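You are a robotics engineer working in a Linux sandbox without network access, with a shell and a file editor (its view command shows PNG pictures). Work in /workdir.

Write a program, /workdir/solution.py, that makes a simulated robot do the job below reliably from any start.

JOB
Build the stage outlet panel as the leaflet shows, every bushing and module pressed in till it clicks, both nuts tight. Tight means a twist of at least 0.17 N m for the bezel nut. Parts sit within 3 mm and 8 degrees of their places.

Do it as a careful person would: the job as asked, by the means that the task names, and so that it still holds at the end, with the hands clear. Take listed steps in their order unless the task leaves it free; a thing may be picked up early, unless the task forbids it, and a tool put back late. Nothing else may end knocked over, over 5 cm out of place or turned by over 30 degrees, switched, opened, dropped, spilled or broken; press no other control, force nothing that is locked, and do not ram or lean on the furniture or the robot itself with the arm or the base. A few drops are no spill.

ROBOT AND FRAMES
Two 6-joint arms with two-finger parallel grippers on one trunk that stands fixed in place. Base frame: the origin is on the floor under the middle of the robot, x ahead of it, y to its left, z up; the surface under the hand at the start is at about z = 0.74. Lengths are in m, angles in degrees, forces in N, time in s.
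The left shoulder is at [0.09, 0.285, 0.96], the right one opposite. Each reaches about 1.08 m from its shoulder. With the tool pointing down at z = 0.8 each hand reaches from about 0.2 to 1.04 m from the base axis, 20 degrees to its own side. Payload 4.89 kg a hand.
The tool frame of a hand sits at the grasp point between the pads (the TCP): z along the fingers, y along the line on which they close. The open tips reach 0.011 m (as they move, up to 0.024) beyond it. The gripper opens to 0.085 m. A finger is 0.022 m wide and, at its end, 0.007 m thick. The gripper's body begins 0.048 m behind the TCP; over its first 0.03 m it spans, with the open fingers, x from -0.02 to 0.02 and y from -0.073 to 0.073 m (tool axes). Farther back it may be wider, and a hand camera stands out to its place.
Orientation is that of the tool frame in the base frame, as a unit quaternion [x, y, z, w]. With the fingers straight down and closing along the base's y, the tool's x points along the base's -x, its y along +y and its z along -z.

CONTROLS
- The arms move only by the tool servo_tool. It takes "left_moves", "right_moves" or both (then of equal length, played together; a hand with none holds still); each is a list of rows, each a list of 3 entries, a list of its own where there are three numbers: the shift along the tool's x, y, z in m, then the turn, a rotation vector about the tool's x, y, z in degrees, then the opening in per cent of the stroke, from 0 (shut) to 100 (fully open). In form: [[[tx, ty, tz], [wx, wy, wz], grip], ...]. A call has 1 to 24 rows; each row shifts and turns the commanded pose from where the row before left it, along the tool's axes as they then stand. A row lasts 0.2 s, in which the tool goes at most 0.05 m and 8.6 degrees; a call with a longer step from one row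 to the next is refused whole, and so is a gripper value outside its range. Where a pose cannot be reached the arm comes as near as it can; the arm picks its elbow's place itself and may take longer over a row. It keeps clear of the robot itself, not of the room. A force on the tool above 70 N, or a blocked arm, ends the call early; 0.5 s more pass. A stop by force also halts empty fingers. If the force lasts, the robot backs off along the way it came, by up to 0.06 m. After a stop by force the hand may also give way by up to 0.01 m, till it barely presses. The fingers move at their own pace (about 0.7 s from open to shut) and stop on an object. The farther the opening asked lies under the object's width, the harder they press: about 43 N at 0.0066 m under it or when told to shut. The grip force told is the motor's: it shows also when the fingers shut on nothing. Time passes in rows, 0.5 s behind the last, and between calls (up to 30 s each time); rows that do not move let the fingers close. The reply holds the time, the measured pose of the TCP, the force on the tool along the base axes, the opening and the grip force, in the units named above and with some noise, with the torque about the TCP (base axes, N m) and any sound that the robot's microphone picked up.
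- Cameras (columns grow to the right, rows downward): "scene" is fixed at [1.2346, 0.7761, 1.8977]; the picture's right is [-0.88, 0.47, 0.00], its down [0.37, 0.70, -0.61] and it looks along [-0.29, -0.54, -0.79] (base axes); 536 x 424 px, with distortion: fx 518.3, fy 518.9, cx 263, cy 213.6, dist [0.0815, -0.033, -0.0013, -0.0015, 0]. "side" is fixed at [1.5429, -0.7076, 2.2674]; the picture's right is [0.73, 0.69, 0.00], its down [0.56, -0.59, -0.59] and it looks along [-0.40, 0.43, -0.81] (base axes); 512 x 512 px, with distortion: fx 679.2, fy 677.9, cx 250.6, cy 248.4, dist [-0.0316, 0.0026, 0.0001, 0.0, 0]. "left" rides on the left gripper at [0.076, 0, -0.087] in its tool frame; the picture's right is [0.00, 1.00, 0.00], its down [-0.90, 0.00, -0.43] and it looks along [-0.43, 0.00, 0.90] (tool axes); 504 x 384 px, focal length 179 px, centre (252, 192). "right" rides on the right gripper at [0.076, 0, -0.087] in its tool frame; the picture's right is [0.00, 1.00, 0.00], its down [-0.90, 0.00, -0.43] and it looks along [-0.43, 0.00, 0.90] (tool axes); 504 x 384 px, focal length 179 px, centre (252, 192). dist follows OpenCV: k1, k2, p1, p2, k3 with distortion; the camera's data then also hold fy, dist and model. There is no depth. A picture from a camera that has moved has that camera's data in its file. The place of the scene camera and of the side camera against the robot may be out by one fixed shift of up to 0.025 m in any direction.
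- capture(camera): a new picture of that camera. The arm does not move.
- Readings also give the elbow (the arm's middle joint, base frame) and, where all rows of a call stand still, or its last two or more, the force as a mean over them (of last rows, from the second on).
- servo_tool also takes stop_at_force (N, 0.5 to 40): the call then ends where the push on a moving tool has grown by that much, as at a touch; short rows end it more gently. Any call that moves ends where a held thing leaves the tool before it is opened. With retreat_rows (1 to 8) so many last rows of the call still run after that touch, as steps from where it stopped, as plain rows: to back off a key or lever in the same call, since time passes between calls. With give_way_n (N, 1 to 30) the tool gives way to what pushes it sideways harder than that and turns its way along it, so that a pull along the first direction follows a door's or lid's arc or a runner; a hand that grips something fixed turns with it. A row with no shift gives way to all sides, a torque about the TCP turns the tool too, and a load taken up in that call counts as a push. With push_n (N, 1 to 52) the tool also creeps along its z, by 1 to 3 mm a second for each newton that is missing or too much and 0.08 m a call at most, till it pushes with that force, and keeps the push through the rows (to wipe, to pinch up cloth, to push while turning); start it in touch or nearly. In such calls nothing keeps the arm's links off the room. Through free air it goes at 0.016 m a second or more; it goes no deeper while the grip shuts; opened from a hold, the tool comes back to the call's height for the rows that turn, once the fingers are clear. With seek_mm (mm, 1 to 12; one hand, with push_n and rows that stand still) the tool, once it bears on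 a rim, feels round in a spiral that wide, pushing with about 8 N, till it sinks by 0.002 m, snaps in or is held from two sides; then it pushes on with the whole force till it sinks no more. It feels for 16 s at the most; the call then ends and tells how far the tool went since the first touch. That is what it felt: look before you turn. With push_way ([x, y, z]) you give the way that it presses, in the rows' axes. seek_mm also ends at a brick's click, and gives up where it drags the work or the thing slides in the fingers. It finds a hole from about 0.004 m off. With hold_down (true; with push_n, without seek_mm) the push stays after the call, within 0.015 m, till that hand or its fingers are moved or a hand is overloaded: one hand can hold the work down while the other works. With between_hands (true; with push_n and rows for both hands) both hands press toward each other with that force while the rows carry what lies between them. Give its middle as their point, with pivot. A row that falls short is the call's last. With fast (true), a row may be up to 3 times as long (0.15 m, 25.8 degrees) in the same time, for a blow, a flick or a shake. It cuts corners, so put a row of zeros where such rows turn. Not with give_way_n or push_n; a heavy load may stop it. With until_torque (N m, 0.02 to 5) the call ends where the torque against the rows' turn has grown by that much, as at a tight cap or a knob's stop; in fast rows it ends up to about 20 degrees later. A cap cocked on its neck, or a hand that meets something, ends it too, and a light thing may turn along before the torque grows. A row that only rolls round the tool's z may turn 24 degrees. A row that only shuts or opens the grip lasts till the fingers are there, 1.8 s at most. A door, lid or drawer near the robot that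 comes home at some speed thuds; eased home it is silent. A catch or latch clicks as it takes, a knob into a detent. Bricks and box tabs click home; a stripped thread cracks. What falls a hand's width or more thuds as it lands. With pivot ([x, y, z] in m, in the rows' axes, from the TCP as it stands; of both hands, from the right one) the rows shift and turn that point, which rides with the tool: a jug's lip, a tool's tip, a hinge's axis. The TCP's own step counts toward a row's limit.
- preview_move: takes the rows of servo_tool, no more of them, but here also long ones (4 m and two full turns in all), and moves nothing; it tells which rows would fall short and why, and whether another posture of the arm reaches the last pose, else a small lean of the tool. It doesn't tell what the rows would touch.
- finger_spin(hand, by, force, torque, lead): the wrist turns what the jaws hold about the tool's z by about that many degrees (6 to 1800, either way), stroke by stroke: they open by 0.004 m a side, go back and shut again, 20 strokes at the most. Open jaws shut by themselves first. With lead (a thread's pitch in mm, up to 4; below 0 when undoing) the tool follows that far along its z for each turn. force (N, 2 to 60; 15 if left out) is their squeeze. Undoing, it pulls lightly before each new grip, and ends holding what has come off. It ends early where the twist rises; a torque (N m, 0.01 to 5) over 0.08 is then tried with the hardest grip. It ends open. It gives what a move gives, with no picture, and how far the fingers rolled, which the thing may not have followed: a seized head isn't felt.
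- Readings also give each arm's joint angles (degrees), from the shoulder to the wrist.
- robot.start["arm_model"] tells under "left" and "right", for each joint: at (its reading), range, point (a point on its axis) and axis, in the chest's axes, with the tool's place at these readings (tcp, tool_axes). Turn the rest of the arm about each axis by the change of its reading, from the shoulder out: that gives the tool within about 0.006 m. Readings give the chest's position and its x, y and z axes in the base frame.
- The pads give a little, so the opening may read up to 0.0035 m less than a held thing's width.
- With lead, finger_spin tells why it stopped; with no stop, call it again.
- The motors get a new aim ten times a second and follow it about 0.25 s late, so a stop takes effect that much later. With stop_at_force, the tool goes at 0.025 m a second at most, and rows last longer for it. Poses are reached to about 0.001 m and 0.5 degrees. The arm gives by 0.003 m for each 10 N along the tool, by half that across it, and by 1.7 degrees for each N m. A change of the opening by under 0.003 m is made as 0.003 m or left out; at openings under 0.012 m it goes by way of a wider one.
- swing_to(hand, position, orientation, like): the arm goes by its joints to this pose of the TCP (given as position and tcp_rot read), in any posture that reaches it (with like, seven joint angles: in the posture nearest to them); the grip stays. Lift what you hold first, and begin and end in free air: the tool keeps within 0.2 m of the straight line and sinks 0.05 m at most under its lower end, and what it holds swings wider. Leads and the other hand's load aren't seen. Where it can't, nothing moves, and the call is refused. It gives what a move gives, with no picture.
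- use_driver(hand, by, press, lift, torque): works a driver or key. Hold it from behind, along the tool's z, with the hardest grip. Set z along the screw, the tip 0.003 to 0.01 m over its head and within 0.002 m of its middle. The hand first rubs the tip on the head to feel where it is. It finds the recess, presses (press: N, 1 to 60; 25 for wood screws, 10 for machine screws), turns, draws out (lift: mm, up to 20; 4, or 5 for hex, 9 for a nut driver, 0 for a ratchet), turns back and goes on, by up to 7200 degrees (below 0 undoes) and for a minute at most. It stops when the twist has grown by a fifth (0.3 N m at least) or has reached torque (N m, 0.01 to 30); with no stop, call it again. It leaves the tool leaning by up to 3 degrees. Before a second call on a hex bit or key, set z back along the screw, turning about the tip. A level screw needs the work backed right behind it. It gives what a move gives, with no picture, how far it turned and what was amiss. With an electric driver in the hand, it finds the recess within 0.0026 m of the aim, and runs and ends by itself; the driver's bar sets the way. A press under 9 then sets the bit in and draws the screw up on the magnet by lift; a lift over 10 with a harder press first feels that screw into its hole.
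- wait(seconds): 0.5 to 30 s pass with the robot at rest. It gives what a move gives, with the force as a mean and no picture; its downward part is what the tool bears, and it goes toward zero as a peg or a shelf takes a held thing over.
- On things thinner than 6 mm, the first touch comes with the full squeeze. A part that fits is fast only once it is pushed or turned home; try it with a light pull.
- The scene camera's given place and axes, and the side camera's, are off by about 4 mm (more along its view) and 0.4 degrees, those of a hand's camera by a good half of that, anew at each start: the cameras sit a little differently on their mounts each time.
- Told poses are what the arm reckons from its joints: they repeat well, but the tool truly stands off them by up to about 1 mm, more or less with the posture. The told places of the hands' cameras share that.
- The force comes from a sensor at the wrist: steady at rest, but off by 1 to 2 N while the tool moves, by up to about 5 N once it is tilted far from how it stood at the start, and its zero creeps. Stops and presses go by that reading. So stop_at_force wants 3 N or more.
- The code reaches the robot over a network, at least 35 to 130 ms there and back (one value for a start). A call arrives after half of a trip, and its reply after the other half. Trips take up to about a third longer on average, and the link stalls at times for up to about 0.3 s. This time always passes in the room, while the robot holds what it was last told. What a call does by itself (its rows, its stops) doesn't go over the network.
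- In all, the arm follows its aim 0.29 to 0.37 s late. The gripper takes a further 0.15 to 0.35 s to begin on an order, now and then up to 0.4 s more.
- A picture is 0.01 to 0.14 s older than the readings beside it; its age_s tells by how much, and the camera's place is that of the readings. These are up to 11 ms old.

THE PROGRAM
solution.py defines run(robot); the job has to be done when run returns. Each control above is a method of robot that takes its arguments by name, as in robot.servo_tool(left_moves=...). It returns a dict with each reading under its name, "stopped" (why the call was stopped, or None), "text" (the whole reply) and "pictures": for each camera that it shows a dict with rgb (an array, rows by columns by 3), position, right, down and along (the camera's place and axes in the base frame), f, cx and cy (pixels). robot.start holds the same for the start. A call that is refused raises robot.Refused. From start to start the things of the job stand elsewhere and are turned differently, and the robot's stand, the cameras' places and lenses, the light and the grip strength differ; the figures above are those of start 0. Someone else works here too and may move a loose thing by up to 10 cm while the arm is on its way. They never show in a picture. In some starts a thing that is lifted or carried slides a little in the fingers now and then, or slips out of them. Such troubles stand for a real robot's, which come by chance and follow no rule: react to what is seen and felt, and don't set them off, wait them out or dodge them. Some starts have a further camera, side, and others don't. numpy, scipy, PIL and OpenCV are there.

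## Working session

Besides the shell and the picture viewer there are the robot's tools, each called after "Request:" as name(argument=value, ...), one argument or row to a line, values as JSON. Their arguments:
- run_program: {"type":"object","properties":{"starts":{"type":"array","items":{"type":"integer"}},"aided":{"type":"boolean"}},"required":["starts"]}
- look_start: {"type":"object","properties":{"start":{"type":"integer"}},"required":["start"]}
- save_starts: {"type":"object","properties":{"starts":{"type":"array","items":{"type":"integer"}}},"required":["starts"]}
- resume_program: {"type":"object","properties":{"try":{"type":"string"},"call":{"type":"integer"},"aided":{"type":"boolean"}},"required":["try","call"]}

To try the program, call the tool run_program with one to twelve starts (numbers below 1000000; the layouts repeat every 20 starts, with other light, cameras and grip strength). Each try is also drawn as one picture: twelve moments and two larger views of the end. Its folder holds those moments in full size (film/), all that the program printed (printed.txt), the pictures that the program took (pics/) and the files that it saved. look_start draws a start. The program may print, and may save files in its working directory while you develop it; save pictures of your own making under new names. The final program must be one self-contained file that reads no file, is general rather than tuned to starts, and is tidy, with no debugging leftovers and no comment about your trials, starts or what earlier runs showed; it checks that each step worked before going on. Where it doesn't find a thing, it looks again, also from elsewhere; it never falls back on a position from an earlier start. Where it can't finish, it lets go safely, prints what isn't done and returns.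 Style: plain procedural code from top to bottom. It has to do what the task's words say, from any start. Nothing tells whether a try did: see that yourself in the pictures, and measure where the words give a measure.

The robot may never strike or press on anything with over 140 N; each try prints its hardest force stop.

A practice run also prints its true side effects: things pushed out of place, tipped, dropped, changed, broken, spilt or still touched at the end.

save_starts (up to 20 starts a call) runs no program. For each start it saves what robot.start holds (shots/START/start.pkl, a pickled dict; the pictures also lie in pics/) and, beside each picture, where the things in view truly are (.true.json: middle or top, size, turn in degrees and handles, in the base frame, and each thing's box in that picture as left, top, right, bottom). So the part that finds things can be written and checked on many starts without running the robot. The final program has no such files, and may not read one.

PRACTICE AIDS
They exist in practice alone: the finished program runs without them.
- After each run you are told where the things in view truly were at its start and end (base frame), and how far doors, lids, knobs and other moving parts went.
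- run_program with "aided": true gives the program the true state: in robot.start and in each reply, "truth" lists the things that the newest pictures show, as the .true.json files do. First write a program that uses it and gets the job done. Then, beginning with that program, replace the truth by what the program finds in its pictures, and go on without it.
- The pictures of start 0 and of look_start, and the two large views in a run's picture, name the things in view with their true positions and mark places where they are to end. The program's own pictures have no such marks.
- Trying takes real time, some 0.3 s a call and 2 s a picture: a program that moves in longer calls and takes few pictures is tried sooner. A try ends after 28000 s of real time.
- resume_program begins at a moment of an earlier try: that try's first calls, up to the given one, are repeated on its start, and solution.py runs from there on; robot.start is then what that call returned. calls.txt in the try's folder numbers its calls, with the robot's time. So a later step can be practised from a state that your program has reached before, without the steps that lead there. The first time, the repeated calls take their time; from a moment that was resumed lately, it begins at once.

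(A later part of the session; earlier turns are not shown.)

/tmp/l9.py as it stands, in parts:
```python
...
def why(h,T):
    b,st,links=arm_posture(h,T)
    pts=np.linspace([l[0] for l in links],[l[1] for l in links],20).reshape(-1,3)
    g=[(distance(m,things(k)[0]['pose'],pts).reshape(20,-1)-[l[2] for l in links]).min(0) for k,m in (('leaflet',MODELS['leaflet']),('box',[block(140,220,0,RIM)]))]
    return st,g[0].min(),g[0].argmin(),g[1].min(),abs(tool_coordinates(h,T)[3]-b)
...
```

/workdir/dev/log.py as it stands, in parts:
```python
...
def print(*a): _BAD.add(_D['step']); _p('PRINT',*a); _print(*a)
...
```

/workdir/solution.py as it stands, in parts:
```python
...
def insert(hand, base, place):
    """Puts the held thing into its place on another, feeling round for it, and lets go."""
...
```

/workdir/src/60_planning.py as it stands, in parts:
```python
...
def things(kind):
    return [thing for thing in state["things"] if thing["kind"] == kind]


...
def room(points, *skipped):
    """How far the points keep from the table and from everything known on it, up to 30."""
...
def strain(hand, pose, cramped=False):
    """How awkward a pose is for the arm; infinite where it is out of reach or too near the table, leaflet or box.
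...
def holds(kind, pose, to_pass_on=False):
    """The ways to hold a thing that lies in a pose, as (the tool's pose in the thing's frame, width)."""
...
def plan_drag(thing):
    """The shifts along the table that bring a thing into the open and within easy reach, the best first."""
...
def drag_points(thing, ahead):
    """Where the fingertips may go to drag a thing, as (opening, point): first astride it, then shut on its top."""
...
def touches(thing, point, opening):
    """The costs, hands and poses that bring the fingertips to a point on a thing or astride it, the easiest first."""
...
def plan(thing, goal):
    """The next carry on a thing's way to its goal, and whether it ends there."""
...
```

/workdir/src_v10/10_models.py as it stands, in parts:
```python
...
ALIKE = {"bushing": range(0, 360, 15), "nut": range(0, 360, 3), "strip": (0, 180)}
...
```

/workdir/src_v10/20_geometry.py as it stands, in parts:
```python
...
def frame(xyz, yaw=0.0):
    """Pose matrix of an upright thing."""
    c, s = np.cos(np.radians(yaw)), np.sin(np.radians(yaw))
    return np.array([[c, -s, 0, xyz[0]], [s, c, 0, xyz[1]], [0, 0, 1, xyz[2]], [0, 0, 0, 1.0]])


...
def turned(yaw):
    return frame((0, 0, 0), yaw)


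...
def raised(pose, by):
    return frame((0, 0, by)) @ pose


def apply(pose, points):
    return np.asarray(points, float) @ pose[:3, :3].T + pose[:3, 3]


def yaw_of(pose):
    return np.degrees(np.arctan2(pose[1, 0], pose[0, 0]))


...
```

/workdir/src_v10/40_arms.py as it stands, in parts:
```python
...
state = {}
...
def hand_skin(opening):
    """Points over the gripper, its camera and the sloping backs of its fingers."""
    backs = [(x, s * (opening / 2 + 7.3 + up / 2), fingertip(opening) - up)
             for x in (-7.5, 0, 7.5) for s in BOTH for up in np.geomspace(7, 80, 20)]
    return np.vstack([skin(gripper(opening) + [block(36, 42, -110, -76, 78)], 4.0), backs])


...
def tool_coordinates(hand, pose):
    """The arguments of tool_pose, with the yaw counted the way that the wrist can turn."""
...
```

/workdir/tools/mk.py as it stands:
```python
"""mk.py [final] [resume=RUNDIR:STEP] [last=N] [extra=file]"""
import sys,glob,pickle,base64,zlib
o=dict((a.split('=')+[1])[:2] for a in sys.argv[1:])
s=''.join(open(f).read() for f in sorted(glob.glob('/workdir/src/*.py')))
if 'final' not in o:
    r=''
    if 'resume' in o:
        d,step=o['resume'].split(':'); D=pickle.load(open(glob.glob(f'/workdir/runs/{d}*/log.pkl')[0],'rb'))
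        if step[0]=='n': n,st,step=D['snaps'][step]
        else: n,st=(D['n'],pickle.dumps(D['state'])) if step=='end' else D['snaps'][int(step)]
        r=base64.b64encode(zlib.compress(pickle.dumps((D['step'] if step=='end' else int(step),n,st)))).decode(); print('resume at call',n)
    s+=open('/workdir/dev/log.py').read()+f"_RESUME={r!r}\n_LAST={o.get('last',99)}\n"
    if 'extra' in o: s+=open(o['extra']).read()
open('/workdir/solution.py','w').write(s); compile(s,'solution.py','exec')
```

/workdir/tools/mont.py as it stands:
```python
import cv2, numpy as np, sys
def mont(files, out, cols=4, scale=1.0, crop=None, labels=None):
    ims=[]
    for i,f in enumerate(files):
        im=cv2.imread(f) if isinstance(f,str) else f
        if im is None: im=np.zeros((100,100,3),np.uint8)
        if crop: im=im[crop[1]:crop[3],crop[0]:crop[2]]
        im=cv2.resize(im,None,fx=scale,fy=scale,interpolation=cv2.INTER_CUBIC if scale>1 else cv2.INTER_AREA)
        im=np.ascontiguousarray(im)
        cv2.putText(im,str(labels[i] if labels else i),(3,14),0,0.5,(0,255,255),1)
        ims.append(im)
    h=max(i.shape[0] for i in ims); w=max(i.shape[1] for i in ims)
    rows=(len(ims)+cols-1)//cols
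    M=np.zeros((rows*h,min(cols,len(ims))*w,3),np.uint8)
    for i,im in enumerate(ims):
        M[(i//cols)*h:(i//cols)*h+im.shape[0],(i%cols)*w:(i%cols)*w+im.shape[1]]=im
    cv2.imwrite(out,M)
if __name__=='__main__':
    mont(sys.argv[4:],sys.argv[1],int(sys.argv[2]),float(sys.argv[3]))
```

Request:
run_program(
  starts=[59,60,61,63,64,65,66,67,68,69,70,82],
)

```text
start 59: the program ran to its end; ended at 1595 s after 625 calls; force stops 0; side effects: none; picture: runs/041_start59/film.png
truly, at the start (base frame, m): barrier strip middle [0.935, -0.275, 0.765], turned 90.0 degrees; barrier strip middle [0.895, -0.275, 0.765], turned 90.0 degrees; power faceplate middle [0.908, 0.307, 0.751], turned 89.0 degrees; audio faceplate middle [0.983, 0.415, 0.751], turned 115.0 degrees; data faceplate middle [0.92, 0.203, 0.751], turned 105.0 degrees; panel bezel middle [0.754, -0.33, 0.745], turned 90.0 degrees; cable bushing middle [0.745, -0.094, 0.749], turned 56.0 degrees; cable bushing middle [0.724, -0.024, 0.749], turned 117.0 degrees; cable bushing middle [0.73, 0.032, 0.749], turned 90.0 degrees; power module middle [0.781, 0.173, 0.756], turned 70.0 degrees; power module middle [0.719, 0.132, 0.756], turned 100.0 degrees; audio module middle [0.706, 0.205, 0.756], turned 83.0 degrees; audio module middle [0.801, 0.3, 0.756], turned 120.0 degrees; audio module middle [0.78, 0.239, 0.756], turned 117.0 degrees; audio module middle [0.722, 0.253, 0.756], turned 73.0 degrees; data module middle [0.763, 0.389, 0.756], turned 96.0 degrees
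truly, at the end (base frame, m): barrier strip middle [0.864, -0.031, 0.776], turned 0.0 degrees; barrier strip middle [0.865, 0.031, 0.776], turned 0.0 degrees; power faceplate middle [0.866, -0.062, 0.801], turned 90.0 degrees; audio faceplate middle [0.866, 0.0, 0.802], turned 90.0 degrees; data faceplate middle [0.866, 0.062, 0.801], turned 90.0 degrees; panel bezel middle [0.864, 0.0, 0.805], turned 90.0 degrees; cable bushing middle [0.865, -0.062, 0.757], turned 145.0 degrees; cable bushing middle [0.865, 0.0, 0.757], turned 162.0 degrees; cable bushing middle [0.865, 0.062, 0.757], turned 0.0 degrees; power module middle [0.83, -0.062, 0.795], turned 90.0 degrees; power module middle [0.902, -0.062, 0.795], turned 91.0 degrees; audio module middle [0.901, 0.014, 0.795], turned 90.0 degrees; audio module middle [0.829, 0.014, 0.795], turned 94.0 degrees; audio module middle [0.902, -0.015, 0.795], turned 90.0 degrees; audio module middle [0.83, -0.015, 0.795], turned 90.0 degrees; data module middle [0.902, 0.062, 0.795], turned 90.0 degrees
Trying again: the strip slipped out of the fingers.
Trying again: the data plate slipped out of the fingers.
Trying again: the data module is not where it was.
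The panel is built and both nuts are tight.

start 60: the program ran to its end; ended at 1336 s after 558 calls; force stops 0; side effects: none; picture: runs/041_start60/film.png
truly, at the start (base frame, m): barrier strip middle [0.935, -0.275, 0.765], turned 90.0 degrees; barrier strip middle [0.895, -0.275, 0.765], turned 90.0 degrees; power faceplate middle [0.875, 0.294, 0.751], turned 86.0 degrees; audio faceplate middle [0.927, 0.426, 0.751], turned 122.0 degrees; data faceplate middle [0.934, 0.185, 0.751], turned 76.0 degrees; panel bezel middle [0.762, -0.283, 0.745], turned 85.0 degrees; cable bushing middle [0.682, 0.051, 0.749], turned 59.0 degrees; cable bushing middle [0.72, -0.024, 0.749], turned 120.0 degrees; cable bushing middle [0.743, 0.094, 0.749], turned 113.0 degrees; power module middle [0.732, 0.158, 0.756], turned 92.0 degrees; power module middle [0.675, 0.185, 0.756], turned 90.0 degrees; audio module middle [0.803, 0.184, 0.756], turned 108.0 degrees; audio module middle [0.769, 0.239, 0.756], turned 93.0 degrees; audio module middle [0.668, 0.261, 0.756], turned 60.0 degrees; audio module middle [0.756, 0.315, 0.756], turned 83.0 degrees; data module middle [0.819, 0.398, 0.756], turned 106.0 degrees
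truly, at the end (base frame, m): barrier strip middle [0.865, -0.031, 0.775], turned 0.0 degrees; barrier strip middle [0.865, 0.031, 0.776], turned 0.0 degrees; power faceplate middle [0.865, -0.061, 0.801], turned 90.0 degrees; audio faceplate middle [0.866, 0.0, 0.802], turned 90.0 degrees; data faceplate middle [0.865, 0.061, 0.801], turned 90.0 degrees; panel bezel middle [0.864, 0.0, 0.805], turned 90.0 degrees; cable bushing middle [0.865, 0.0, 0.757], turned 164.0 degrees; cable bushing middle [0.865, -0.062, 0.757], turned -149.0 degrees; cable bushing middle [0.865, 0.062, 0.757], turned 22.0 degrees; power module middle [0.901, -0.061, 0.795], turned 90.0 degrees; power module middle [0.829, -0.062, 0.795], turned 90.0 degrees; audio module middle [0.902, -0.015, 0.795], turned 90.0 degrees; audio module middle [0.902, 0.014, 0.795], turned 90.0 degrees; audio module middle [0.83, 0.014, 0.795], turned 90.0 degrees; audio module middle [0.83, -0.015, 0.795], turned 91.0 degrees; data module middle [0.901, 0.061, 0.795], turned 90.0 degrees
The panel is built and both nuts are tight.

start 61: the program ran to its end; ended at 1432 s after 585 calls; force stops 0; side effects: none; picture: runs/041_start61/film.png
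truly, at the start (base frame, m): barrier strip middle [0.935, -0.275, 0.765], turned 90.0 degrees; barrier strip middle [0.895, -0.275, 0.765], turned 90.0 degrees; power faceplate middle [1.003, 0.29, 0.751], turned 73.0 degrees; audio faceplate middle [0.872, 0.422, 0.751], turned 88.0 degrees; data faceplate middle [0.906, 0.192, 0.751], turned 89.0 degrees; panel bezel middle [0.745, -0.349, 0.745], turned 95.0 degrees; cable bushing middle [0.858, -0.181, 0.749], turned 104.0 degrees; cable bushing middle [0.732, -0.088, 0.749], turned 65.0 degrees; cable bushing middle [0.707, 0.063, 0.749], turned 62.0 degrees; power module middle [0.769, 0.127, 0.756], turned 90.0 degrees; power module middle [0.759, 0.194, 0.756], turned 83.0 degrees; audio module middle [0.815, 0.297, 0.756], turned 120.0 degrees; audio module middle [0.756, 0.303, 0.756], turned 77.0 degrees; audio module middle [0.702, 0.259, 0.756], turned 76.0 degrees; audio module middle [0.747, 0.245, 0.756], turned 97.0 degrees; data module middle [0.642, 0.287, 0.756], turned 59.0 degrees
truly, at the end (base frame, m): barrier strip middle [0.865, -0.031, 0.775], turned 0.0 degrees; barrier strip middle [0.865, 0.031, 0.775], turned 0.0 degrees; power faceplate middle [0.866, -0.062, 0.801], turned 90.0 degrees; audio faceplate middle [0.866, 0.0, 0.801], turned 90.0 degrees; data faceplate middle [0.866, 0.062, 0.801], turned 90.0 degrees; panel bezel middle [0.865, 0.0, 0.805], turned 90.0 degrees; cable bushing middle [0.865, -0.062, 0.757], turned -165.0 degrees; cable bushing middle [0.865, 0.0, 0.757], turned 3.0 degrees; cable bushing middle [0.865, 0.062, 0.757], turned 136.0 degrees; power module middle [0.902, -0.062, 0.795], turned 90.0 degrees; power module middle [0.83, -0.062, 0.795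], turned 90.0 degrees; audio module middle [0.902, -0.015, 0.795], turned 90.0 degrees; audio module middle [0.83, -0.015, 0.795], turned 90.0 degrees; audio module middle [0.83, 0.014, 0.795], turned 89.0 degrees; audio module middle [0.902, 0.014, 0.795], turned 90.0 degrees; data module middle [0.902, 0.062, 0.795], turned 89.0 degrees
Trying again: a part has been moved.
The panel is built and both nuts are tight.

start 63: the program ran to its end; ended at 1372 s after 551 calls; force stops 0; side effects: none; picture: runs/041_start63/film.png
truly, at the start (base frame, m): barrier strip middle [0.935, -0.275, 0.765], turned 90.0 degrees; barrier strip middle [0.895, -0.275, 0.765], turned 90.0 degrees; power faceplate middle [0.903, 0.296, 0.751], turned 90.0 degrees; audio faceplate middle [0.892, 0.427, 0.751], turned 79.0 degrees; data faceplate middle [0.877, 0.198, 0.751], turned 74.0 degrees; panel bezel middle [0.769, -0.294, 0.745], turned 86.0 degrees; cable bushing middle [0.717, -0.063, 0.749], turned 88.0 degrees; cable bushing middle [0.772, -0.081, 0.749], turned 108.0 degrees; cable bushing middle [0.744, 0.017, 0.749], turned 75.0 degrees; power module middle [0.679, 0.057, 0.756], turned 96.0 degrees; power module middle [0.742, 0.134, 0.756], turned 79.0 degrees; audio module middle [0.759, 0.246, 0.756], turned 99.0 degrees; audio module middle [0.793, 0.296, 0.756], turned 115.0 degrees; audio module middle [0.675, 0.151, 0.756], turned 83.0 degrees; audio module middle [0.633, 0.269, 0.756], turned 63.0 degrees; data module middle [0.772, 0.35, 0.756], turned 55.0 degrees
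truly, at the end (base frame, m): barrier strip middle [0.864, -0.031, 0.776], turned 0.0 degrees; barrier strip middle [0.865, 0.031, 0.776], turned 0.0 degrees; power faceplate middle [0.865, -0.062, 0.801], turned 90.0 degrees; audio faceplate middle [0.865, 0.0, 0.801], turned 90.0 degrees; data faceplate middle [0.866, 0.062, 0.801], turned 90.0 degrees; panel bezel middle [0.864, 0.0, 0.805], turned 90.0 degrees; cable bushing middle [0.865, 0.0, 0.757], turned 29.0 degrees; cable bushing middle [0.865, -0.062, 0.757], turned -163.0 degrees; cable bushing middle [0.865, 0.062, 0.757], turned -15.0 degrees; power module middle [0.829, -0.062, 0.795], turned 90.0 degrees; power module middle [0.901, -0.062, 0.795], turned 90.0 degrees; audio module middle [0.901, -0.015, 0.795], turned 90.0 degrees; audio module middle [0.901, 0.014, 0.795], turned 90.0 degrees; audio module middle [0.829, -0.015, 0.795], turned 90.0 degrees; audio module middle [0.829, 0.014, 0.795], turned 89.0 degrees; data module middle [0.902, 0.062, 0.794], turned 91.0 degrees
The panel is built and both nuts are tight.

start 64: the program ran to its end; ended at 1480 s after 617 calls; force stops 0; side effects: none; picture: runs/041_start64/film.png
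truly, at the start (base frame, m): barrier strip middle [0.935, -0.275, 0.765], turned 90.0 degrees; barrier strip middle [0.895, -0.275, 0.765], turned 90.0 degrees; power faceplate middle [0.951, 0.276, 0.751], turned 82.0 degrees; audio faceplate middle [0.923, 0.416, 0.751], turned 90.0 degrees; data faceplate middle [0.885, 0.185, 0.751], turned 84.0 degrees; panel bezel middle [0.748, -0.328, 0.745], turned 80.0 degrees; cable bushing middle [0.779, -0.092, 0.749], turned 75.0 degrees; cable bushing middle [0.728, -0.076, 0.749], turned 93.0 degrees; cable bushing middle [0.713, -0.005, 0.749], turned 123.0 degrees; power module middle [0.759, 0.138, 0.756], turned 119.0 degrees; power module middle [0.683, 0.183, 0.756], turned 73.0 degrees; audio module middle [0.81, 0.316, 0.756], turned 89.0 degrees; audio module middle [0.764, 0.328, 0.756], turned 60.0 degrees; audio module middle [0.774, 0.219, 0.756], turned 88.0 degrees; audio module middle [0.674, 0.311, 0.756], turned 60.0 degrees; data module middle [0.658, 0.267, 0.756], turned 92.0 degrees
truly, at the end (base frame, m): barrier strip middle [0.864, -0.031, 0.775], turned 0.0 degrees; barrier strip middle [0.865, 0.031, 0.776], turned 0.0 degrees; power faceplate middle [0.864, -0.061, 0.802], turned 90.0 degrees; audio faceplate middle [0.865, 0.0, 0.801], turned 90.0 degrees; data faceplate middle [0.864, 0.061, 0.801], turned 90.0 degrees; panel bezel middle [0.864, 0.001, 0.805], turned 90.0 degrees; cable bushing middle [0.865, -0.062, 0.757], turned 0.0 degrees; cable bushing middle [0.865, 0.0, 0.757], turned 48.0 degrees; cable bushing middle [0.865, 0.062, 0.757], turned 167.0 degrees; power module middle [0.9, -0.061, 0.795], turned 90.0 degrees; power module middle [0.828, -0.061, 0.795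], turned 91.0 degrees; audio module middle [0.901, 0.015, 0.795], turned 90.0 degrees; audio module middle [0.83, -0.015, 0.795], turned 91.0 degrees; audio module middle [0.902, -0.014, 0.795], turned 91.0 degrees; audio module middle [0.829, 0.014, 0.795], turned 90.0 degrees; data module middle [0.828, 0.061, 0.794], turned 90.0 degrees
Trying again: the bushing slipped out of the fingers.
Trying again: the bushing is not where it was.
Trying again: the data module slipped out of the fingers.
The panel is built and both nuts are tight.

start 65: the program ran to its end; ended at 1507 s after 605 calls; force stops 0; side effects: none; picture: runs/041_start65/film.png
truly, at the start (base frame, m): barrier strip middle [0.935, -0.275, 0.765], turned 90.0 degrees; barrier strip middle [0.895, -0.275, 0.765], turned 90.0 degrees; power faceplate middle [0.89, 0.295, 0.751], turned 90.0 degrees; audio faceplate middle [0.954, 0.405, 0.751], turned 115.0 degrees; data faceplate middle [0.942, 0.21, 0.751], turned 97.0 degrees; panel bezel middle [0.747, -0.272, 0.745], turned 86.0 degrees; cable bushing middle [0.775, -0.105, 0.749], turned 112.0 degrees; cable bushing middle [0.771, -0.023, 0.749], turned 90.0 degrees; cable bushing middle [0.724, 0.063, 0.749], turned 95.0 degrees; power module middle [0.75, 0.153, 0.756], turned 76.0 degrees; power module middle [0.671, 0.119, 0.756], turned 94.0 degrees; audio module middle [0.779, 0.23, 0.756], turned 119.0 degrees; audio module middle [0.641, 0.244, 0.756], turned 68.0 degrees; audio module middle [0.672, 0.191, 0.756], turned 91.0 degrees; audio module middle [0.68, 0.324, 0.756], turned 60.0 degrees; data module middle [0.832, 0.435, 0.756], turned 67.0 degrees
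truly, at the end (base frame, m): barrier strip middle [0.865, -0.031, 0.775], turned 0.0 degrees; barrier strip middle [0.865, 0.032, 0.775], turned 0.0 degrees; power faceplate middle [0.866, -0.061, 0.801], turned 90.0 degrees; audio faceplate middle [0.866, 0.001, 0.801], turned 90.0 degrees; data faceplate middle [0.865, 0.062, 0.801], turned 90.0 degrees; panel bezel middle [0.865, 0.0, 0.805], turned 90.0 degrees; cable bushing middle [0.865, 0.0, 0.757], turned 157.0 degrees; cable bushing middle [0.865, -0.062, 0.757], turned 180.0 degrees; cable bushing middle [0.865, 0.062, 0.757], turned 5.0 degrees; power module middle [0.902, -0.061, 0.795], turned 90.0 degrees; power module middle [0.83, -0.061, 0.795], turned 90.0 degrees; audio module middle [0.902, -0.013, 0.795], turned 91.0 degrees; audio module middle [0.902, 0.016, 0.795], turned 90.0 degrees; audio module middle [0.83, 0.015, 0.795], turned 91.0 degrees; audio module middle [0.83, -0.014, 0.795], turned 90.0 degrees; data module middle [0.829, 0.062, 0.795], turned 90.0 degrees
Trying again: the power plate slipped out of the fingers.
Trying again: the audio module is not where it was.
Trying again: the nut slipped out of the fingers.
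The panel is built and both nuts are tight.

start 66: the program ran to its end; ended at 1310 s after 535 calls; force stops 0; side effects: none; picture: runs/041_start66/film.png
truly, at the start (base frame, m): barrier strip middle [0.935, -0.275, 0.765], turned 90.0 degrees; barrier strip middle [0.895, -0.275, 0.765], turned 90.0 degrees; power faceplate middle [0.875, 0.294, 0.751], turned 87.0 degrees; audio faceplate middle [0.943, 0.375, 0.751], turned 89.0 degrees; data faceplate middle [0.885, 0.196, 0.751], turned 97.0 degrees; panel bezel middle [0.73, -0.317, 0.745], turned 94.0 degrees; cable bushing middle [0.714, -0.051, 0.749], turned 80.0 degrees; cable bushing middle [0.766, -0.123, 0.749], turned 108.0 degrees; cable bushing middle [0.777, 0.015, 0.749], turned 93.0 degrees; power module middle [0.766, 0.125, 0.756], turned 95.0 degrees; power module middle [0.671, 0.127, 0.756], turned 67.0 degrees; audio module middle [0.734, 0.192, 0.756], turned 112.0 degrees; audio module middle [0.664, 0.196, 0.756], turned 95.0 degrees; audio module middle [0.769, 0.324, 0.756], turned 59.0 degrees; audio module middle [0.595, 0.285, 0.756], turned 118.0 degrees; data module middle [0.651, 0.268, 0.756], turned 75.0 degrees
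truly, at the end (base frame, m): barrier strip middle [0.865, -0.031, 0.776], turned 0.0 degrees; barrier strip middle [0.865, 0.031, 0.776], turned 0.0 degrees; power faceplate middle [0.865, -0.06, 0.801], turned 90.0 degrees; audio faceplate middle [0.866, 0.002, 0.801], turned 90.0 degrees; data faceplate middle [0.865, 0.062, 0.801], turned 90.0 degrees; panel bezel middle [0.864, 0.0, 0.805], turned 90.0 degrees; cable bushing middle [0.865, 0.0, 0.757], turned 4.0 degrees; cable bushing middle [0.865, -0.062, 0.757], turned -162.0 degrees; cable bushing middle [0.865, 0.062, 0.757], turned 168.0 degrees; power module middle [0.901, -0.06, 0.795], turned 90.0 degrees; power module middle [0.829, -0.06, 0.795], turned 90.0 degrees; audio module middle [0.902, -0.013, 0.795], turned 91.0 degrees; audio module middle [0.83, -0.013, 0.795], turned 90.0 degrees; audio module middle [0.902, 0.016, 0.795], turned 89.0 degrees; audio module middle [0.83, 0.016, 0.795], turned 89.0 degrees; data module middle [0.829, 0.062, 0.795], turned 90.0 degrees
The panel is built and both nuts are tight.

start 67: the program ran to its end; ended at 1494 s after 618 calls; force stops 0; side effects: none; picture: runs/041_start67/film.png
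truly, at the start (base frame, m): barrier strip middle [0.935, -0.275, 0.765], turned 90.0 degrees; barrier strip middle [0.895, -0.275, 0.765], turned 90.0 degrees; power faceplate middle [0.956, 0.297, 0.751], turned 92.0 degrees; audio faceplate middle [0.923, 0.426, 0.751], turned 95.0 degrees; data faceplate middle [1.013, 0.134, 0.751], turned 76.0 degrees; panel bezel middle [0.752, -0.301, 0.745], turned 86.0 degrees; cable bushing middle [0.681, -0.071, 0.749], turned 109.0 degrees; cable bushing middle [0.779, -0.044, 0.749], turned 88.0 degrees; cable bushing middle [0.71, 0.007, 0.749], turned 108.0 degrees; power module middle [0.828, 0.209, 0.756], turned 73.0 degrees; power module middle [0.685, 0.193, 0.756], turned 122.0 degrees; audio module middle [0.853, 0.146, 0.756], turned 92.0 degrees; audio module middle [0.842, 0.336, 0.756], turned 88.0 degrees; audio module middle [0.834, 0.286, 0.756], turned 112.0 degrees; audio module middle [0.721, 0.326, 0.756], turned 60.0 degrees; data module middle [0.784, 0.298, 0.756], turned 108.0 degrees
truly, at the end (base frame, m): barrier strip middle [0.865, -0.031, 0.775], turned 0.0 degrees; barrier strip middle [0.865, 0.031, 0.775], turned 1.0 degrees; power faceplate middle [0.866, -0.062, 0.802], turned 90.0 degrees; audio faceplate middle [0.865, 0.001, 0.801], turned 91.0 degrees; data faceplate middle [0.865, 0.061, 0.801], turned 90.0 degrees; panel bezel middle [0.864, -0.001, 0.805], turned 90.0 degrees; cable bushing middle [0.865, 0.0, 0.757], turned 44.0 degrees; cable bushing middle [0.865, -0.062, 0.757], turned 178.0 degrees; cable bushing middle [0.865, 0.062, 0.757], turned 17.0 degrees; power module middle [0.83, -0.062, 0.795], turned 90.0 degrees; power module middle [0.902, -0.061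, 0.795], turned 90.0 degrees; audio module middle [0.901, -0.013, 0.795], turned 92.0 degrees; audio module middle [0.829, -0.015, 0.795], turned 90.0 degrees; audio module middle [0.901, 0.016, 0.795], turned 92.0 degrees; audio module middle [0.829, 0.014, 0.795], turned 91.0 degrees; data module middle [0.901, 0.062, 0.795], turned 91.0 degrees
Trying again: the bushing is not where it was.
Trying again: the bushing sits askew in the fingers.
Trying again: the bushing is not where it was.
Trying again: the nut slipped out of the fingers.
The panel is built and both nuts are tight.

start 68: the program ran to its end; ended at 1362 s after 566 calls; force stops 0; side effects: none; picture: runs/041_start68/film.png
truly, at the start (base frame, m): barrier strip middle [0.935, -0.275, 0.765], turned 90.0 degrees; barrier strip middle [0.895, -0.275, 0.765], turned 90.0 degrees; power faceplate middle [0.882, 0.286, 0.751], turned 112.0 degrees; audio faceplate middle [0.937, 0.419, 0.751], turned 81.0 degrees; data faceplate middle [1.005, 0.109, 0.751], turned 125.0 degrees; panel bezel middle [0.762, -0.329, 0.745], turned 87.0 degrees; cable bushing middle [0.738, -0.139, 0.749], turned 92.0 degrees; cable bushing middle [0.747, -0.051, 0.749], turned 82.0 degrees; cable bushing middle [0.707, 0.043, 0.749], turned 91.0 degrees; power module middle [0.768, 0.139, 0.756], turned 74.0 degrees; power module middle [0.671, 0.131, 0.756], turned 91.0 degrees; audio module middle [0.873, 0.196, 0.756], turned 56.0 degrees; audio module middle [0.676, 0.19, 0.756], turned 78.0 degrees; audio module middle [0.762, 0.254, 0.756], turned 74.0 degrees; audio module middle [0.609, 0.26, 0.756], turned 108.0 degrees; data module middle [0.671, 0.273, 0.756], turned 99.0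 degrees
truly, at the end (base frame, m): barrier strip middle [0.864, -0.031, 0.776], turned 0.0 degrees; barrier strip middle [0.865, 0.031, 0.775], turned 0.0 degrees; power faceplate middle [0.864, -0.062, 0.802], turned 90.0 degrees; audio faceplate middle [0.865, 0.001, 0.801], turned 90.0 degrees; data faceplate middle [0.866, 0.061, 0.801], turned 90.0 degrees; panel bezel middle [0.864, 0.001, 0.805], turned 90.0 degrees; cable bushing middle [0.865, 0.0, 0.757], turned 110.0 degrees; cable bushing middle [0.865, -0.062, 0.757], turned 172.0 degrees; cable bushing middle [0.865, 0.062, 0.757], turned 1.0 degrees; power module middle [0.9, -0.062, 0.795], turned 90.0 degrees; power module middle [0.828, -0.062, 0.795], turned 90.0 degrees; audio module middle [0.901, -0.014, 0.795], turned 90.0 degrees; audio module middle [0.829, -0.013, 0.795], turned 90.0 degrees; audio module middle [0.901, 0.015, 0.795], turned 91.0 degrees; audio module middle [0.829, 0.016, 0.795], turned 89.0 degrees; data module middle [0.83, 0.061, 0.794], turned 90.0 degrees
Trying again: the bushing is not where it was.
An arm has brushed against something.
An arm has brushed against something.
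The panel is built and both nuts are tight.

start 69: the program ran to its end; ended at 1386 s after 558 calls; force stops 0; side effects: none; picture: runs/041_start69/film.png
truly, at the start (base frame, m): barrier strip middle [0.935, -0.275, 0.765], turned 90.0 degrees; barrier strip middle [0.895, -0.275, 0.765], turned 90.0 degrees; power faceplate middle [0.91, 0.304, 0.751], turned 95.0 degrees; audio faceplate middle [0.876, 0.433, 0.751], turned 82.0 degrees; data faceplate middle [0.939, 0.202, 0.751], turned 77.0 degrees; panel bezel middle [0.728, -0.331, 0.745], turned 93.0 degrees; cable bushing middle [0.739, -0.136, 0.749], turned 82.0 degrees; cable bushing middle [0.753, -0.019, 0.749], turned 92.0 degrees; cable bushing middle [0.679, -0.029, 0.749], turned 82.0 degrees; power module middle [0.813, 0.186, 0.756], turned 114.0 degrees; power module middle [0.693, 0.193, 0.756], turned 83.0 degrees; audio module middle [0.72, 0.117, 0.756], turned 65.0 degrees; audio module middle [0.754, 0.31, 0.756], turned 65.0 degrees; audio module middle [0.803, 0.323, 0.756], turned 105.0 degrees; audio module middle [0.755, 0.24, 0.756], turned 107.0 degrees; data module middle [0.672, 0.308, 0.756], turned 71.0 degrees
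truly, at the end (base frame, m): barrier strip middle [0.864, -0.031, 0.775], turned 0.0 degrees; barrier strip middle [0.864, 0.031, 0.775], turned 0.0 degrees; power faceplate middle [0.865, -0.061, 0.801], turned 90.0 degrees; audio faceplate middle [0.866, 0.0, 0.801], turned 90.0 degrees; data faceplate middle [0.865, 0.062, 0.801], turned 90.0 degrees; panel bezel middle [0.865, -0.001, 0.805], turned 90.0 degrees; cable bushing middle [0.865, -0.062, 0.757], turned 172.0 degrees; cable bushing middle [0.865, 0.062, 0.757], turned 9.0 degrees; cable bushing middle [0.865, 0.0, 0.757], turned 7.0 degrees; power module middle [0.829, -0.061, 0.795], turned 90.0 degrees; power module middle [0.901, -0.061, 0.795], turned 90.0 degrees; audio module middle [0.902, -0.014, 0.795], turned 90.0 degrees; audio module middle [0.83, -0.014, 0.795], turned 90.0 degrees; audio module middle [0.83, 0.015, 0.795], turned 90.0 degrees; audio module middle [0.902, 0.015, 0.795], turned 90.0 degrees; data module middle [0.901, 0.061, 0.795], turned 90.0 degrees
Trying again: a part has been moved.
The panel is built and both nuts are tight.

start 70: the program ran to its end; ended at 1641 s after 673 calls; force stops 0; side effects: none; picture: runs/041_start70/film.png
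truly, at the start (base frame, m): barrier strip middle [0.935, -0.275, 0.765], turned 90.0 degrees; barrier strip middle [0.895, -0.275, 0.765], turned 90.0 degrees; power faceplate middle [0.991, 0.271, 0.751], turned 65.0 degrees; audio faceplate middle [0.886, 0.417, 0.751], turned 105.0 degrees; data faceplate middle [1.01, 0.117, 0.751], turned 126.0 degrees; panel bezel middle [0.744, -0.309, 0.745], turned 82.0 degrees; cable bushing middle [0.729, -0.066, 0.749], turned 95.0 degrees; cable bushing middle [0.744, -0.014, 0.749], turned 80.0 degrees; cable bushing middle [0.764, 0.123, 0.749], turned 76.0 degrees; power module middle [0.84, 0.202, 0.756], turned 101.0 degrees; power module middle [0.691, 0.157, 0.756], turned 51.0 degrees; audio module middle [0.753, 0.234, 0.756], turned 109.0 degrees; audio module middle [0.75, 0.287, 0.756], turned 76.0 degrees; audio module middle [0.771, 0.176, 0.756], turned 97.0 degrees; audio module middle [0.68, 0.242, 0.756], turned 80.0 degrees; data module middle [0.772, 0.375, 0.756], turned 74.0 degrees
truly, at the end (base frame, m): barrier strip middle [0.864, -0.031, 0.776], turned 0.0 degrees; barrier strip middle [0.865, 0.031, 0.776], turned 0.0 degrees; power faceplate middle [0.865, -0.062, 0.802], turned 90.0 degrees; audio faceplate middle [0.866, -0.001, 0.801], turned 90.0 degrees; data faceplate middle [0.865, 0.061, 0.801], turned 90.0 degrees; panel bezel middle [0.864, 0.0, 0.805], turned 90.0 degrees; cable bushing middle [0.865, -0.062, 0.757], turned -174.0 degrees; cable bushing middle [0.865, 0.0, 0.757], turned 81.0 degrees; cable bushing middle [0.865, 0.062, 0.757], turned -14.0 degrees; power module middle [0.829, -0.062, 0.795], turned 90.0 degrees; power module middle [0.901, -0.062,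 0.795], turned 90.0 degrees; audio module middle [0.902, 0.013, 0.795], turned 90.0 degrees; audio module middle [0.83, -0.016, 0.795], turned 91.0 degrees; audio module middle [0.902, -0.016, 0.795], turned 89.0 degrees; audio module middle [0.83, 0.013, 0.795], turned 89.0 degrees; data module middle [0.829, 0.061, 0.794], turned 90.0 degrees
Trying again: the nut slipped out of the fingers.
Trying again: the nut is not where it was.
Trying again: the nut is not where it was.
The panel is built and both nuts are tight.

start 82: the program ran to its end; ended at 1379 s after 550 calls; force stops 0; side effects: none; picture: runs/041_start82/film.png
truly, at the start (base frame, m): barrier strip middle [0.935, -0.275, 0.765], turned 90.0 degrees; barrier strip middle [0.895, -0.275, 0.765], turned 90.0 degrees; power faceplate middle [0.872, 0.295, 0.751], turned 92.0 degrees; audio faceplate middle [0.989, 0.391, 0.751], turned 97.0 degrees; data faceplate middle [0.925, 0.191, 0.751], turned 71.0 degrees; panel bezel middle [0.768, -0.338, 0.745], turned 91.0 degrees; cable bushing middle [0.857, -0.14, 0.749], turned 118.0 degrees; cable bushing middle [0.712, -0.089, 0.749], turned 76.0 degrees; cable bushing middle [0.753, 0.035, 0.749], turned 65.0 degrees; power module middle [0.736, 0.19, 0.756], turned 85.0 degrees; power module middle [0.652, 0.201, 0.756], turned 115.0 degrees; audio module middle [0.799, 0.17, 0.756], turned 117.0 degrees; audio module middle [0.827, 0.373, 0.756], turned 65.0 degrees; audio module middle [0.76, 0.251, 0.756], turned 76.0 degrees; audio module middle [0.663, 0.315, 0.756], turned 105.0 degrees; data module middle [0.816, 0.421, 0.756], turned 85.0 degrees
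truly, at the end (base frame, m): barrier strip middle [0.864, -0.031, 0.776], turned 0.0 degrees; barrier strip middle [0.865, 0.031, 0.776], turned 0.0 degrees; power faceplate middle [0.865, -0.062, 0.802], turned 90.0 degrees; audio faceplate middle [0.866, 0.0, 0.801], turned 90.0 degrees; data faceplate middle [0.866, 0.062, 0.801], turned 90.0 degrees; panel bezel middle [0.864, 0.0, 0.805], turned 90.0 degrees; cable bushing middle [0.865, 0.0, 0.757], turned 105.0 degrees; cable bushing middle [0.865, -0.062, 0.757], turned -29.0 degrees; cable bushing middle [0.865, 0.062, 0.757], turned -25.0 degrees; power module middle [0.901, -0.062, 0.795], turned 90.0 degrees; power module middle [0.829, -0.062, 0.795], turned 90.0 degrees; audio module middle [0.902, -0.015, 0.795], turned 89.0 degrees; audio module middle [0.83, 0.014, 0.795], turned 89.0 degrees; audio module middle [0.902, 0.014, 0.795], turned 90.0 degrees; audio module middle [0.83, -0.015, 0.795], turned 90.0 degrees; data module middle [0.83, 0.062, 0.795], turned 90.0 degrees
An arm has brushed against something.
The panel is built and both nuts are tight.
```

```bash
cd /workdir && cp solution.py /workdir/solution_v10_final.py && ls runs/041_start68/film | tail -4; python3 - <<'E'
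import glob,cv2,sys,numpy as np
sys.path.insert(0,'tools')
from mont import mont
ims=[];lab=[]
for d in sorted(glob.glob('runs/041_start*')):
    fs=sorted(glob.glob(d+'/pics/*.png'),key=lambda f:int(f.split('/')[-1].split('_')[0]))
    for f in fs[-2:]:
        ims.append(cv2.imread(f)[130:330,60:444]); lab.append(d[-2:])
mont(ims,'/tmp/a.png',4,0.9,labels=lab)
E
```

```text
08_793s.png
09_966s.png
10_1187s.png
11_1362s.png
```

View /tmp/a.png

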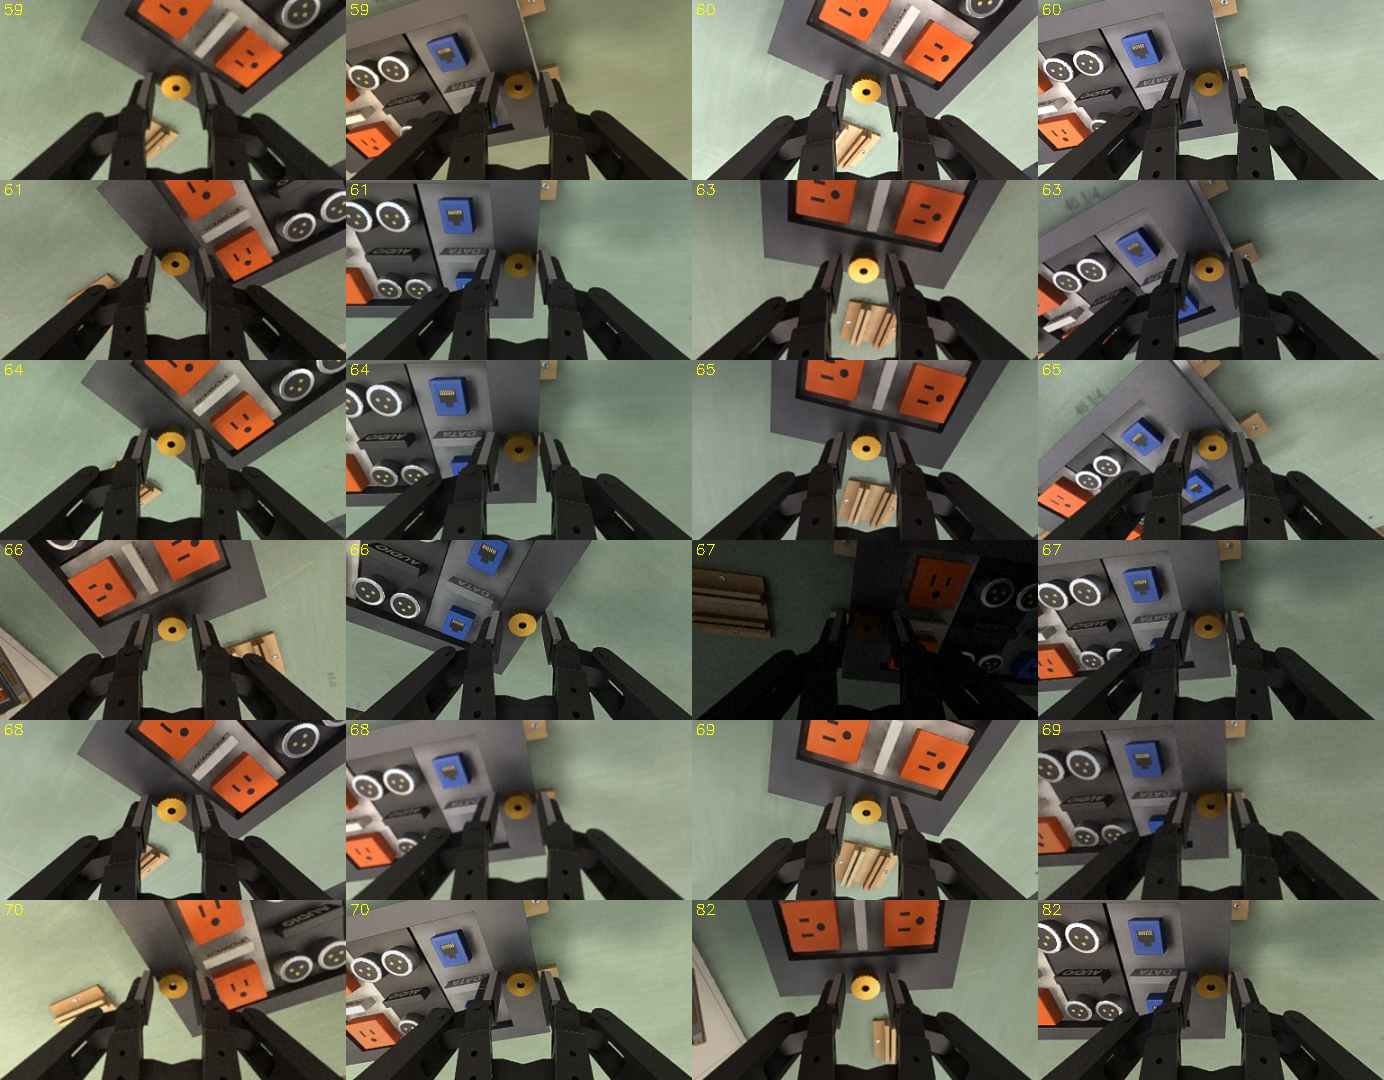

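View /workdir/runs/041_start68/film.png

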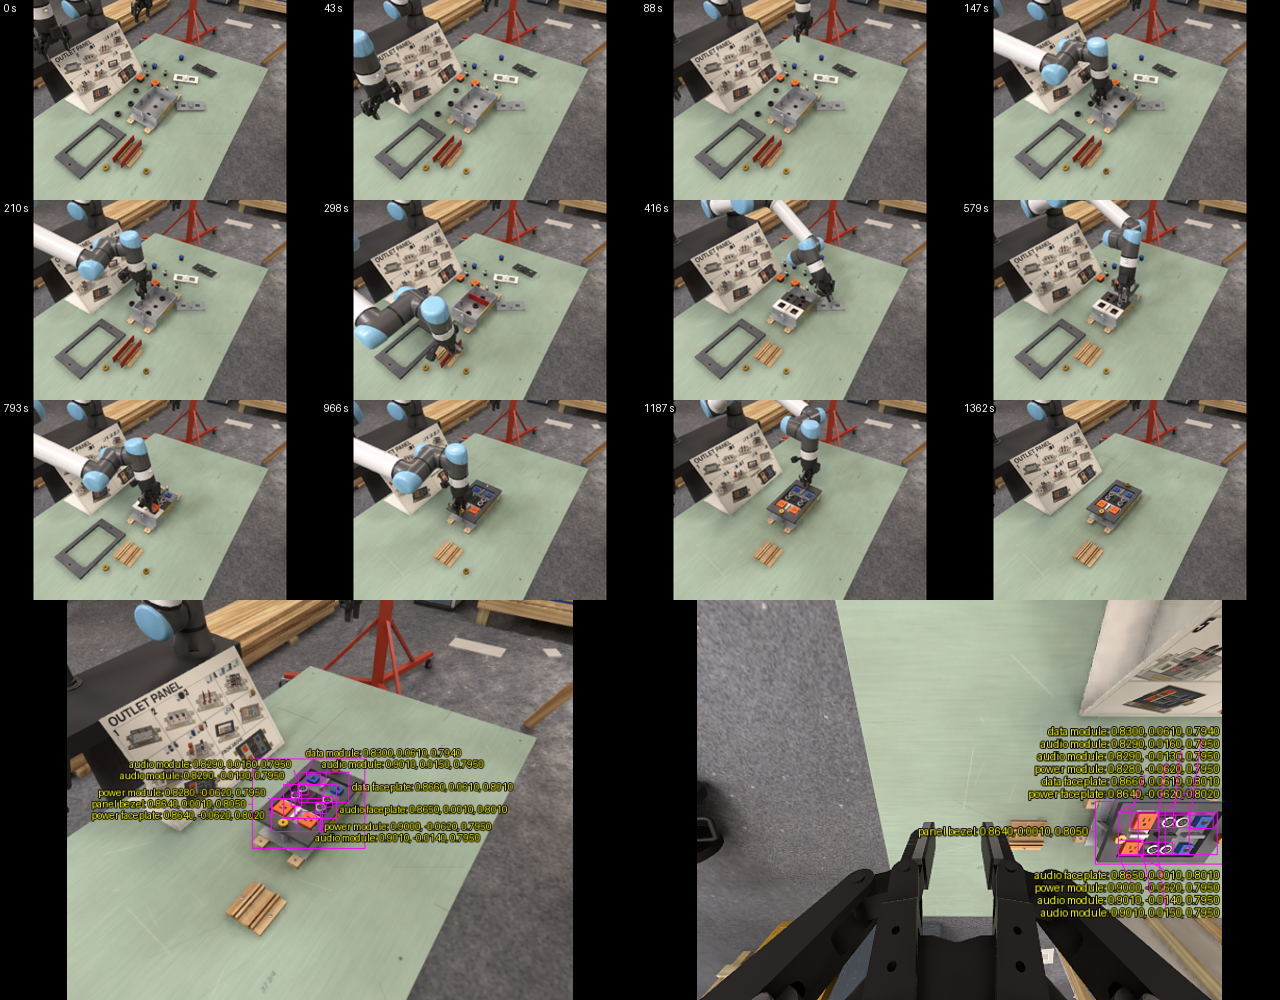

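```bash
cd /workdir && cat > /tmp/m9.py <<'E'
import sys; sys.argv=['a','b']
exec(open('/tmp/m3.py').read())
D=LOG('034_start2'); state.update(pickle.loads(D['snaps'][19][1])); t=[n for n in things('nut') if not n.get('placed')][0]; print(t['pose'][:3,3],things('leaflet')[0]['pose'][:3,3],yaw_of(things('leaflet')[0]['pose']))
o=[]
for g,w in holds('nut',t['pose']):
    for turn in ALIKE['nut']:
        at=t['pose']@turned(turn)@g; h='right'
        y=why(h,at); y2=why(h,raised(at,30))
        if y[0]<815 and y[4]<165: o.append((max(strain(h,at,9),strain(h,raised(at,30),9)),tool_coordinates(h,at),np.array(y),np.array(y2[:2]),at))
for a in sorted(o,key=lambda a:a[0])[:14]:
    pts=apply(raised(a[-1],3),hand_skin(27)); print('  ',round(a[0]),*a[1:-1],round(room(pts,t),1),round(pts[:,2].min()-state['table'],1))
c,l=plan(t,things('box')[0]['pose']@frame((0,110,76))); print(c['cost'],l,tool_coordinates('right',c['start']@c['hold'][0]),tool_coordinates('right',c['end']@c['hold'][0]))
print([s[:2].round() for s in plan_drag(t)[:6]])
for op,p in drag_points(t,np.array([-1,0,0])): print(op,p,[(round(c),tool_coordinates(h,a)[3:].round()) for c,h,a in islice(touches(t,p,op),3)])
E
python3 /tmp/m9.py; python3 tools/mk.py last=19
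```

```text
[1079.4  -298.11  739.98] [656. -84. 745.] 0.0
   167 [1068.2  -313.54  765.58 -126.     36.44   50.16] [806.55  10.01   6.   292.31 112.99] [801.88   7.22] 7.6 7.6
   167 [1068.2  -313.54  765.58   54.     36.44   50.16] [806.55  10.01   6.   292.31  67.01] [801.88   7.22] -20.5 -20.5
   169 [1069.64 -313.14  766.67 -123.     31.59   48.64] [810.76   7.82   6.   292.77 110.28] [807.11   5.36] 7.7 7.7
   169 [1069.64 -313.14  766.67   57.     31.59   48.64] [810.76   7.82   6.   292.77  69.72] [807.11   5.36] -11.5 -11.5
   182 [1068.87 -312.61  766.67 -126.     34.09   46.92] [804.64   4.15   6.   286.6  113.56] [800.76   0.55] 7.7 7.7
   182 [1068.87 -312.61  766.67   54.     34.09   46.92] [804.64   4.15   6.   286.6   66.44] [800.76   0.55] -11.5 -11.5
   185 [1070.27 -312.17  767.58 -123.     29.55   45.5 ] [811.14   2.22   6.   287.96 110.88] [808.16   0.15] 7.7 7.7
   185 [1070.27 -312.17  767.58   57.     29.55   45.5 ] [811.14   2.22   6.   287.96  69.12] [808.16   0.15] -2.9 -2.9
   194 [1067.4  -312.93  765.58   51.     39.02   48.18] [801.01   6.29   6.   285.91  63.68] [796.14   2.58] -20.5 -20.5
   194 [1067.4  -312.93  765.58 -129.     39.02   48.18] [801.01   6.29   6.   285.91 116.32] [796.14   2.58] 7.6 7.6
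   205 [1068.13 -312.04  766.67   51.     36.5    45.07] [798.86   1.31   6.   280.12  63.11] [794.77  -2.72] -11.5 -11.5
   205 [1068.13 -312.04  766.67 -129.     36.5    45.07] [798.86   1.31   6.   280.12 116.89] [794.77  -2.72] 7.7 7.7
   208 [1069.02 -314.1   765.58   57.     33.77   52.  ] [812.3   14.29   5.   298.32  70.3 ] [807.88  11.31] -20.5 -20.5
   208 [1069.02 -314.1   765.58 -123.     33.77   52.  ] [812.3   14.29   5.   298.32 109.7 ] [807.88  11.31] 7.6 7.6
176.85939156416032 False [1068.2  -313.54  765.58 -126.     36.44   50.16] [ 724.29 -136.74  765.58  -63.06  -28.09   55.27]
[array([-70.,   0.]), array([-61., -35.]), array([-61.,  35.]), array([-50.,   0.]), array([-43., -25.]), array([-43.,  25.])]
50 [1079.4  -298.11  743.98] []
68 [1079.4  -298.11  743.98] []
85 [1079.4  -298.11  743.98] []
0 [1082.4  -298.11  754.98] []
0 [1074.4  -298.11  754.98] []
```

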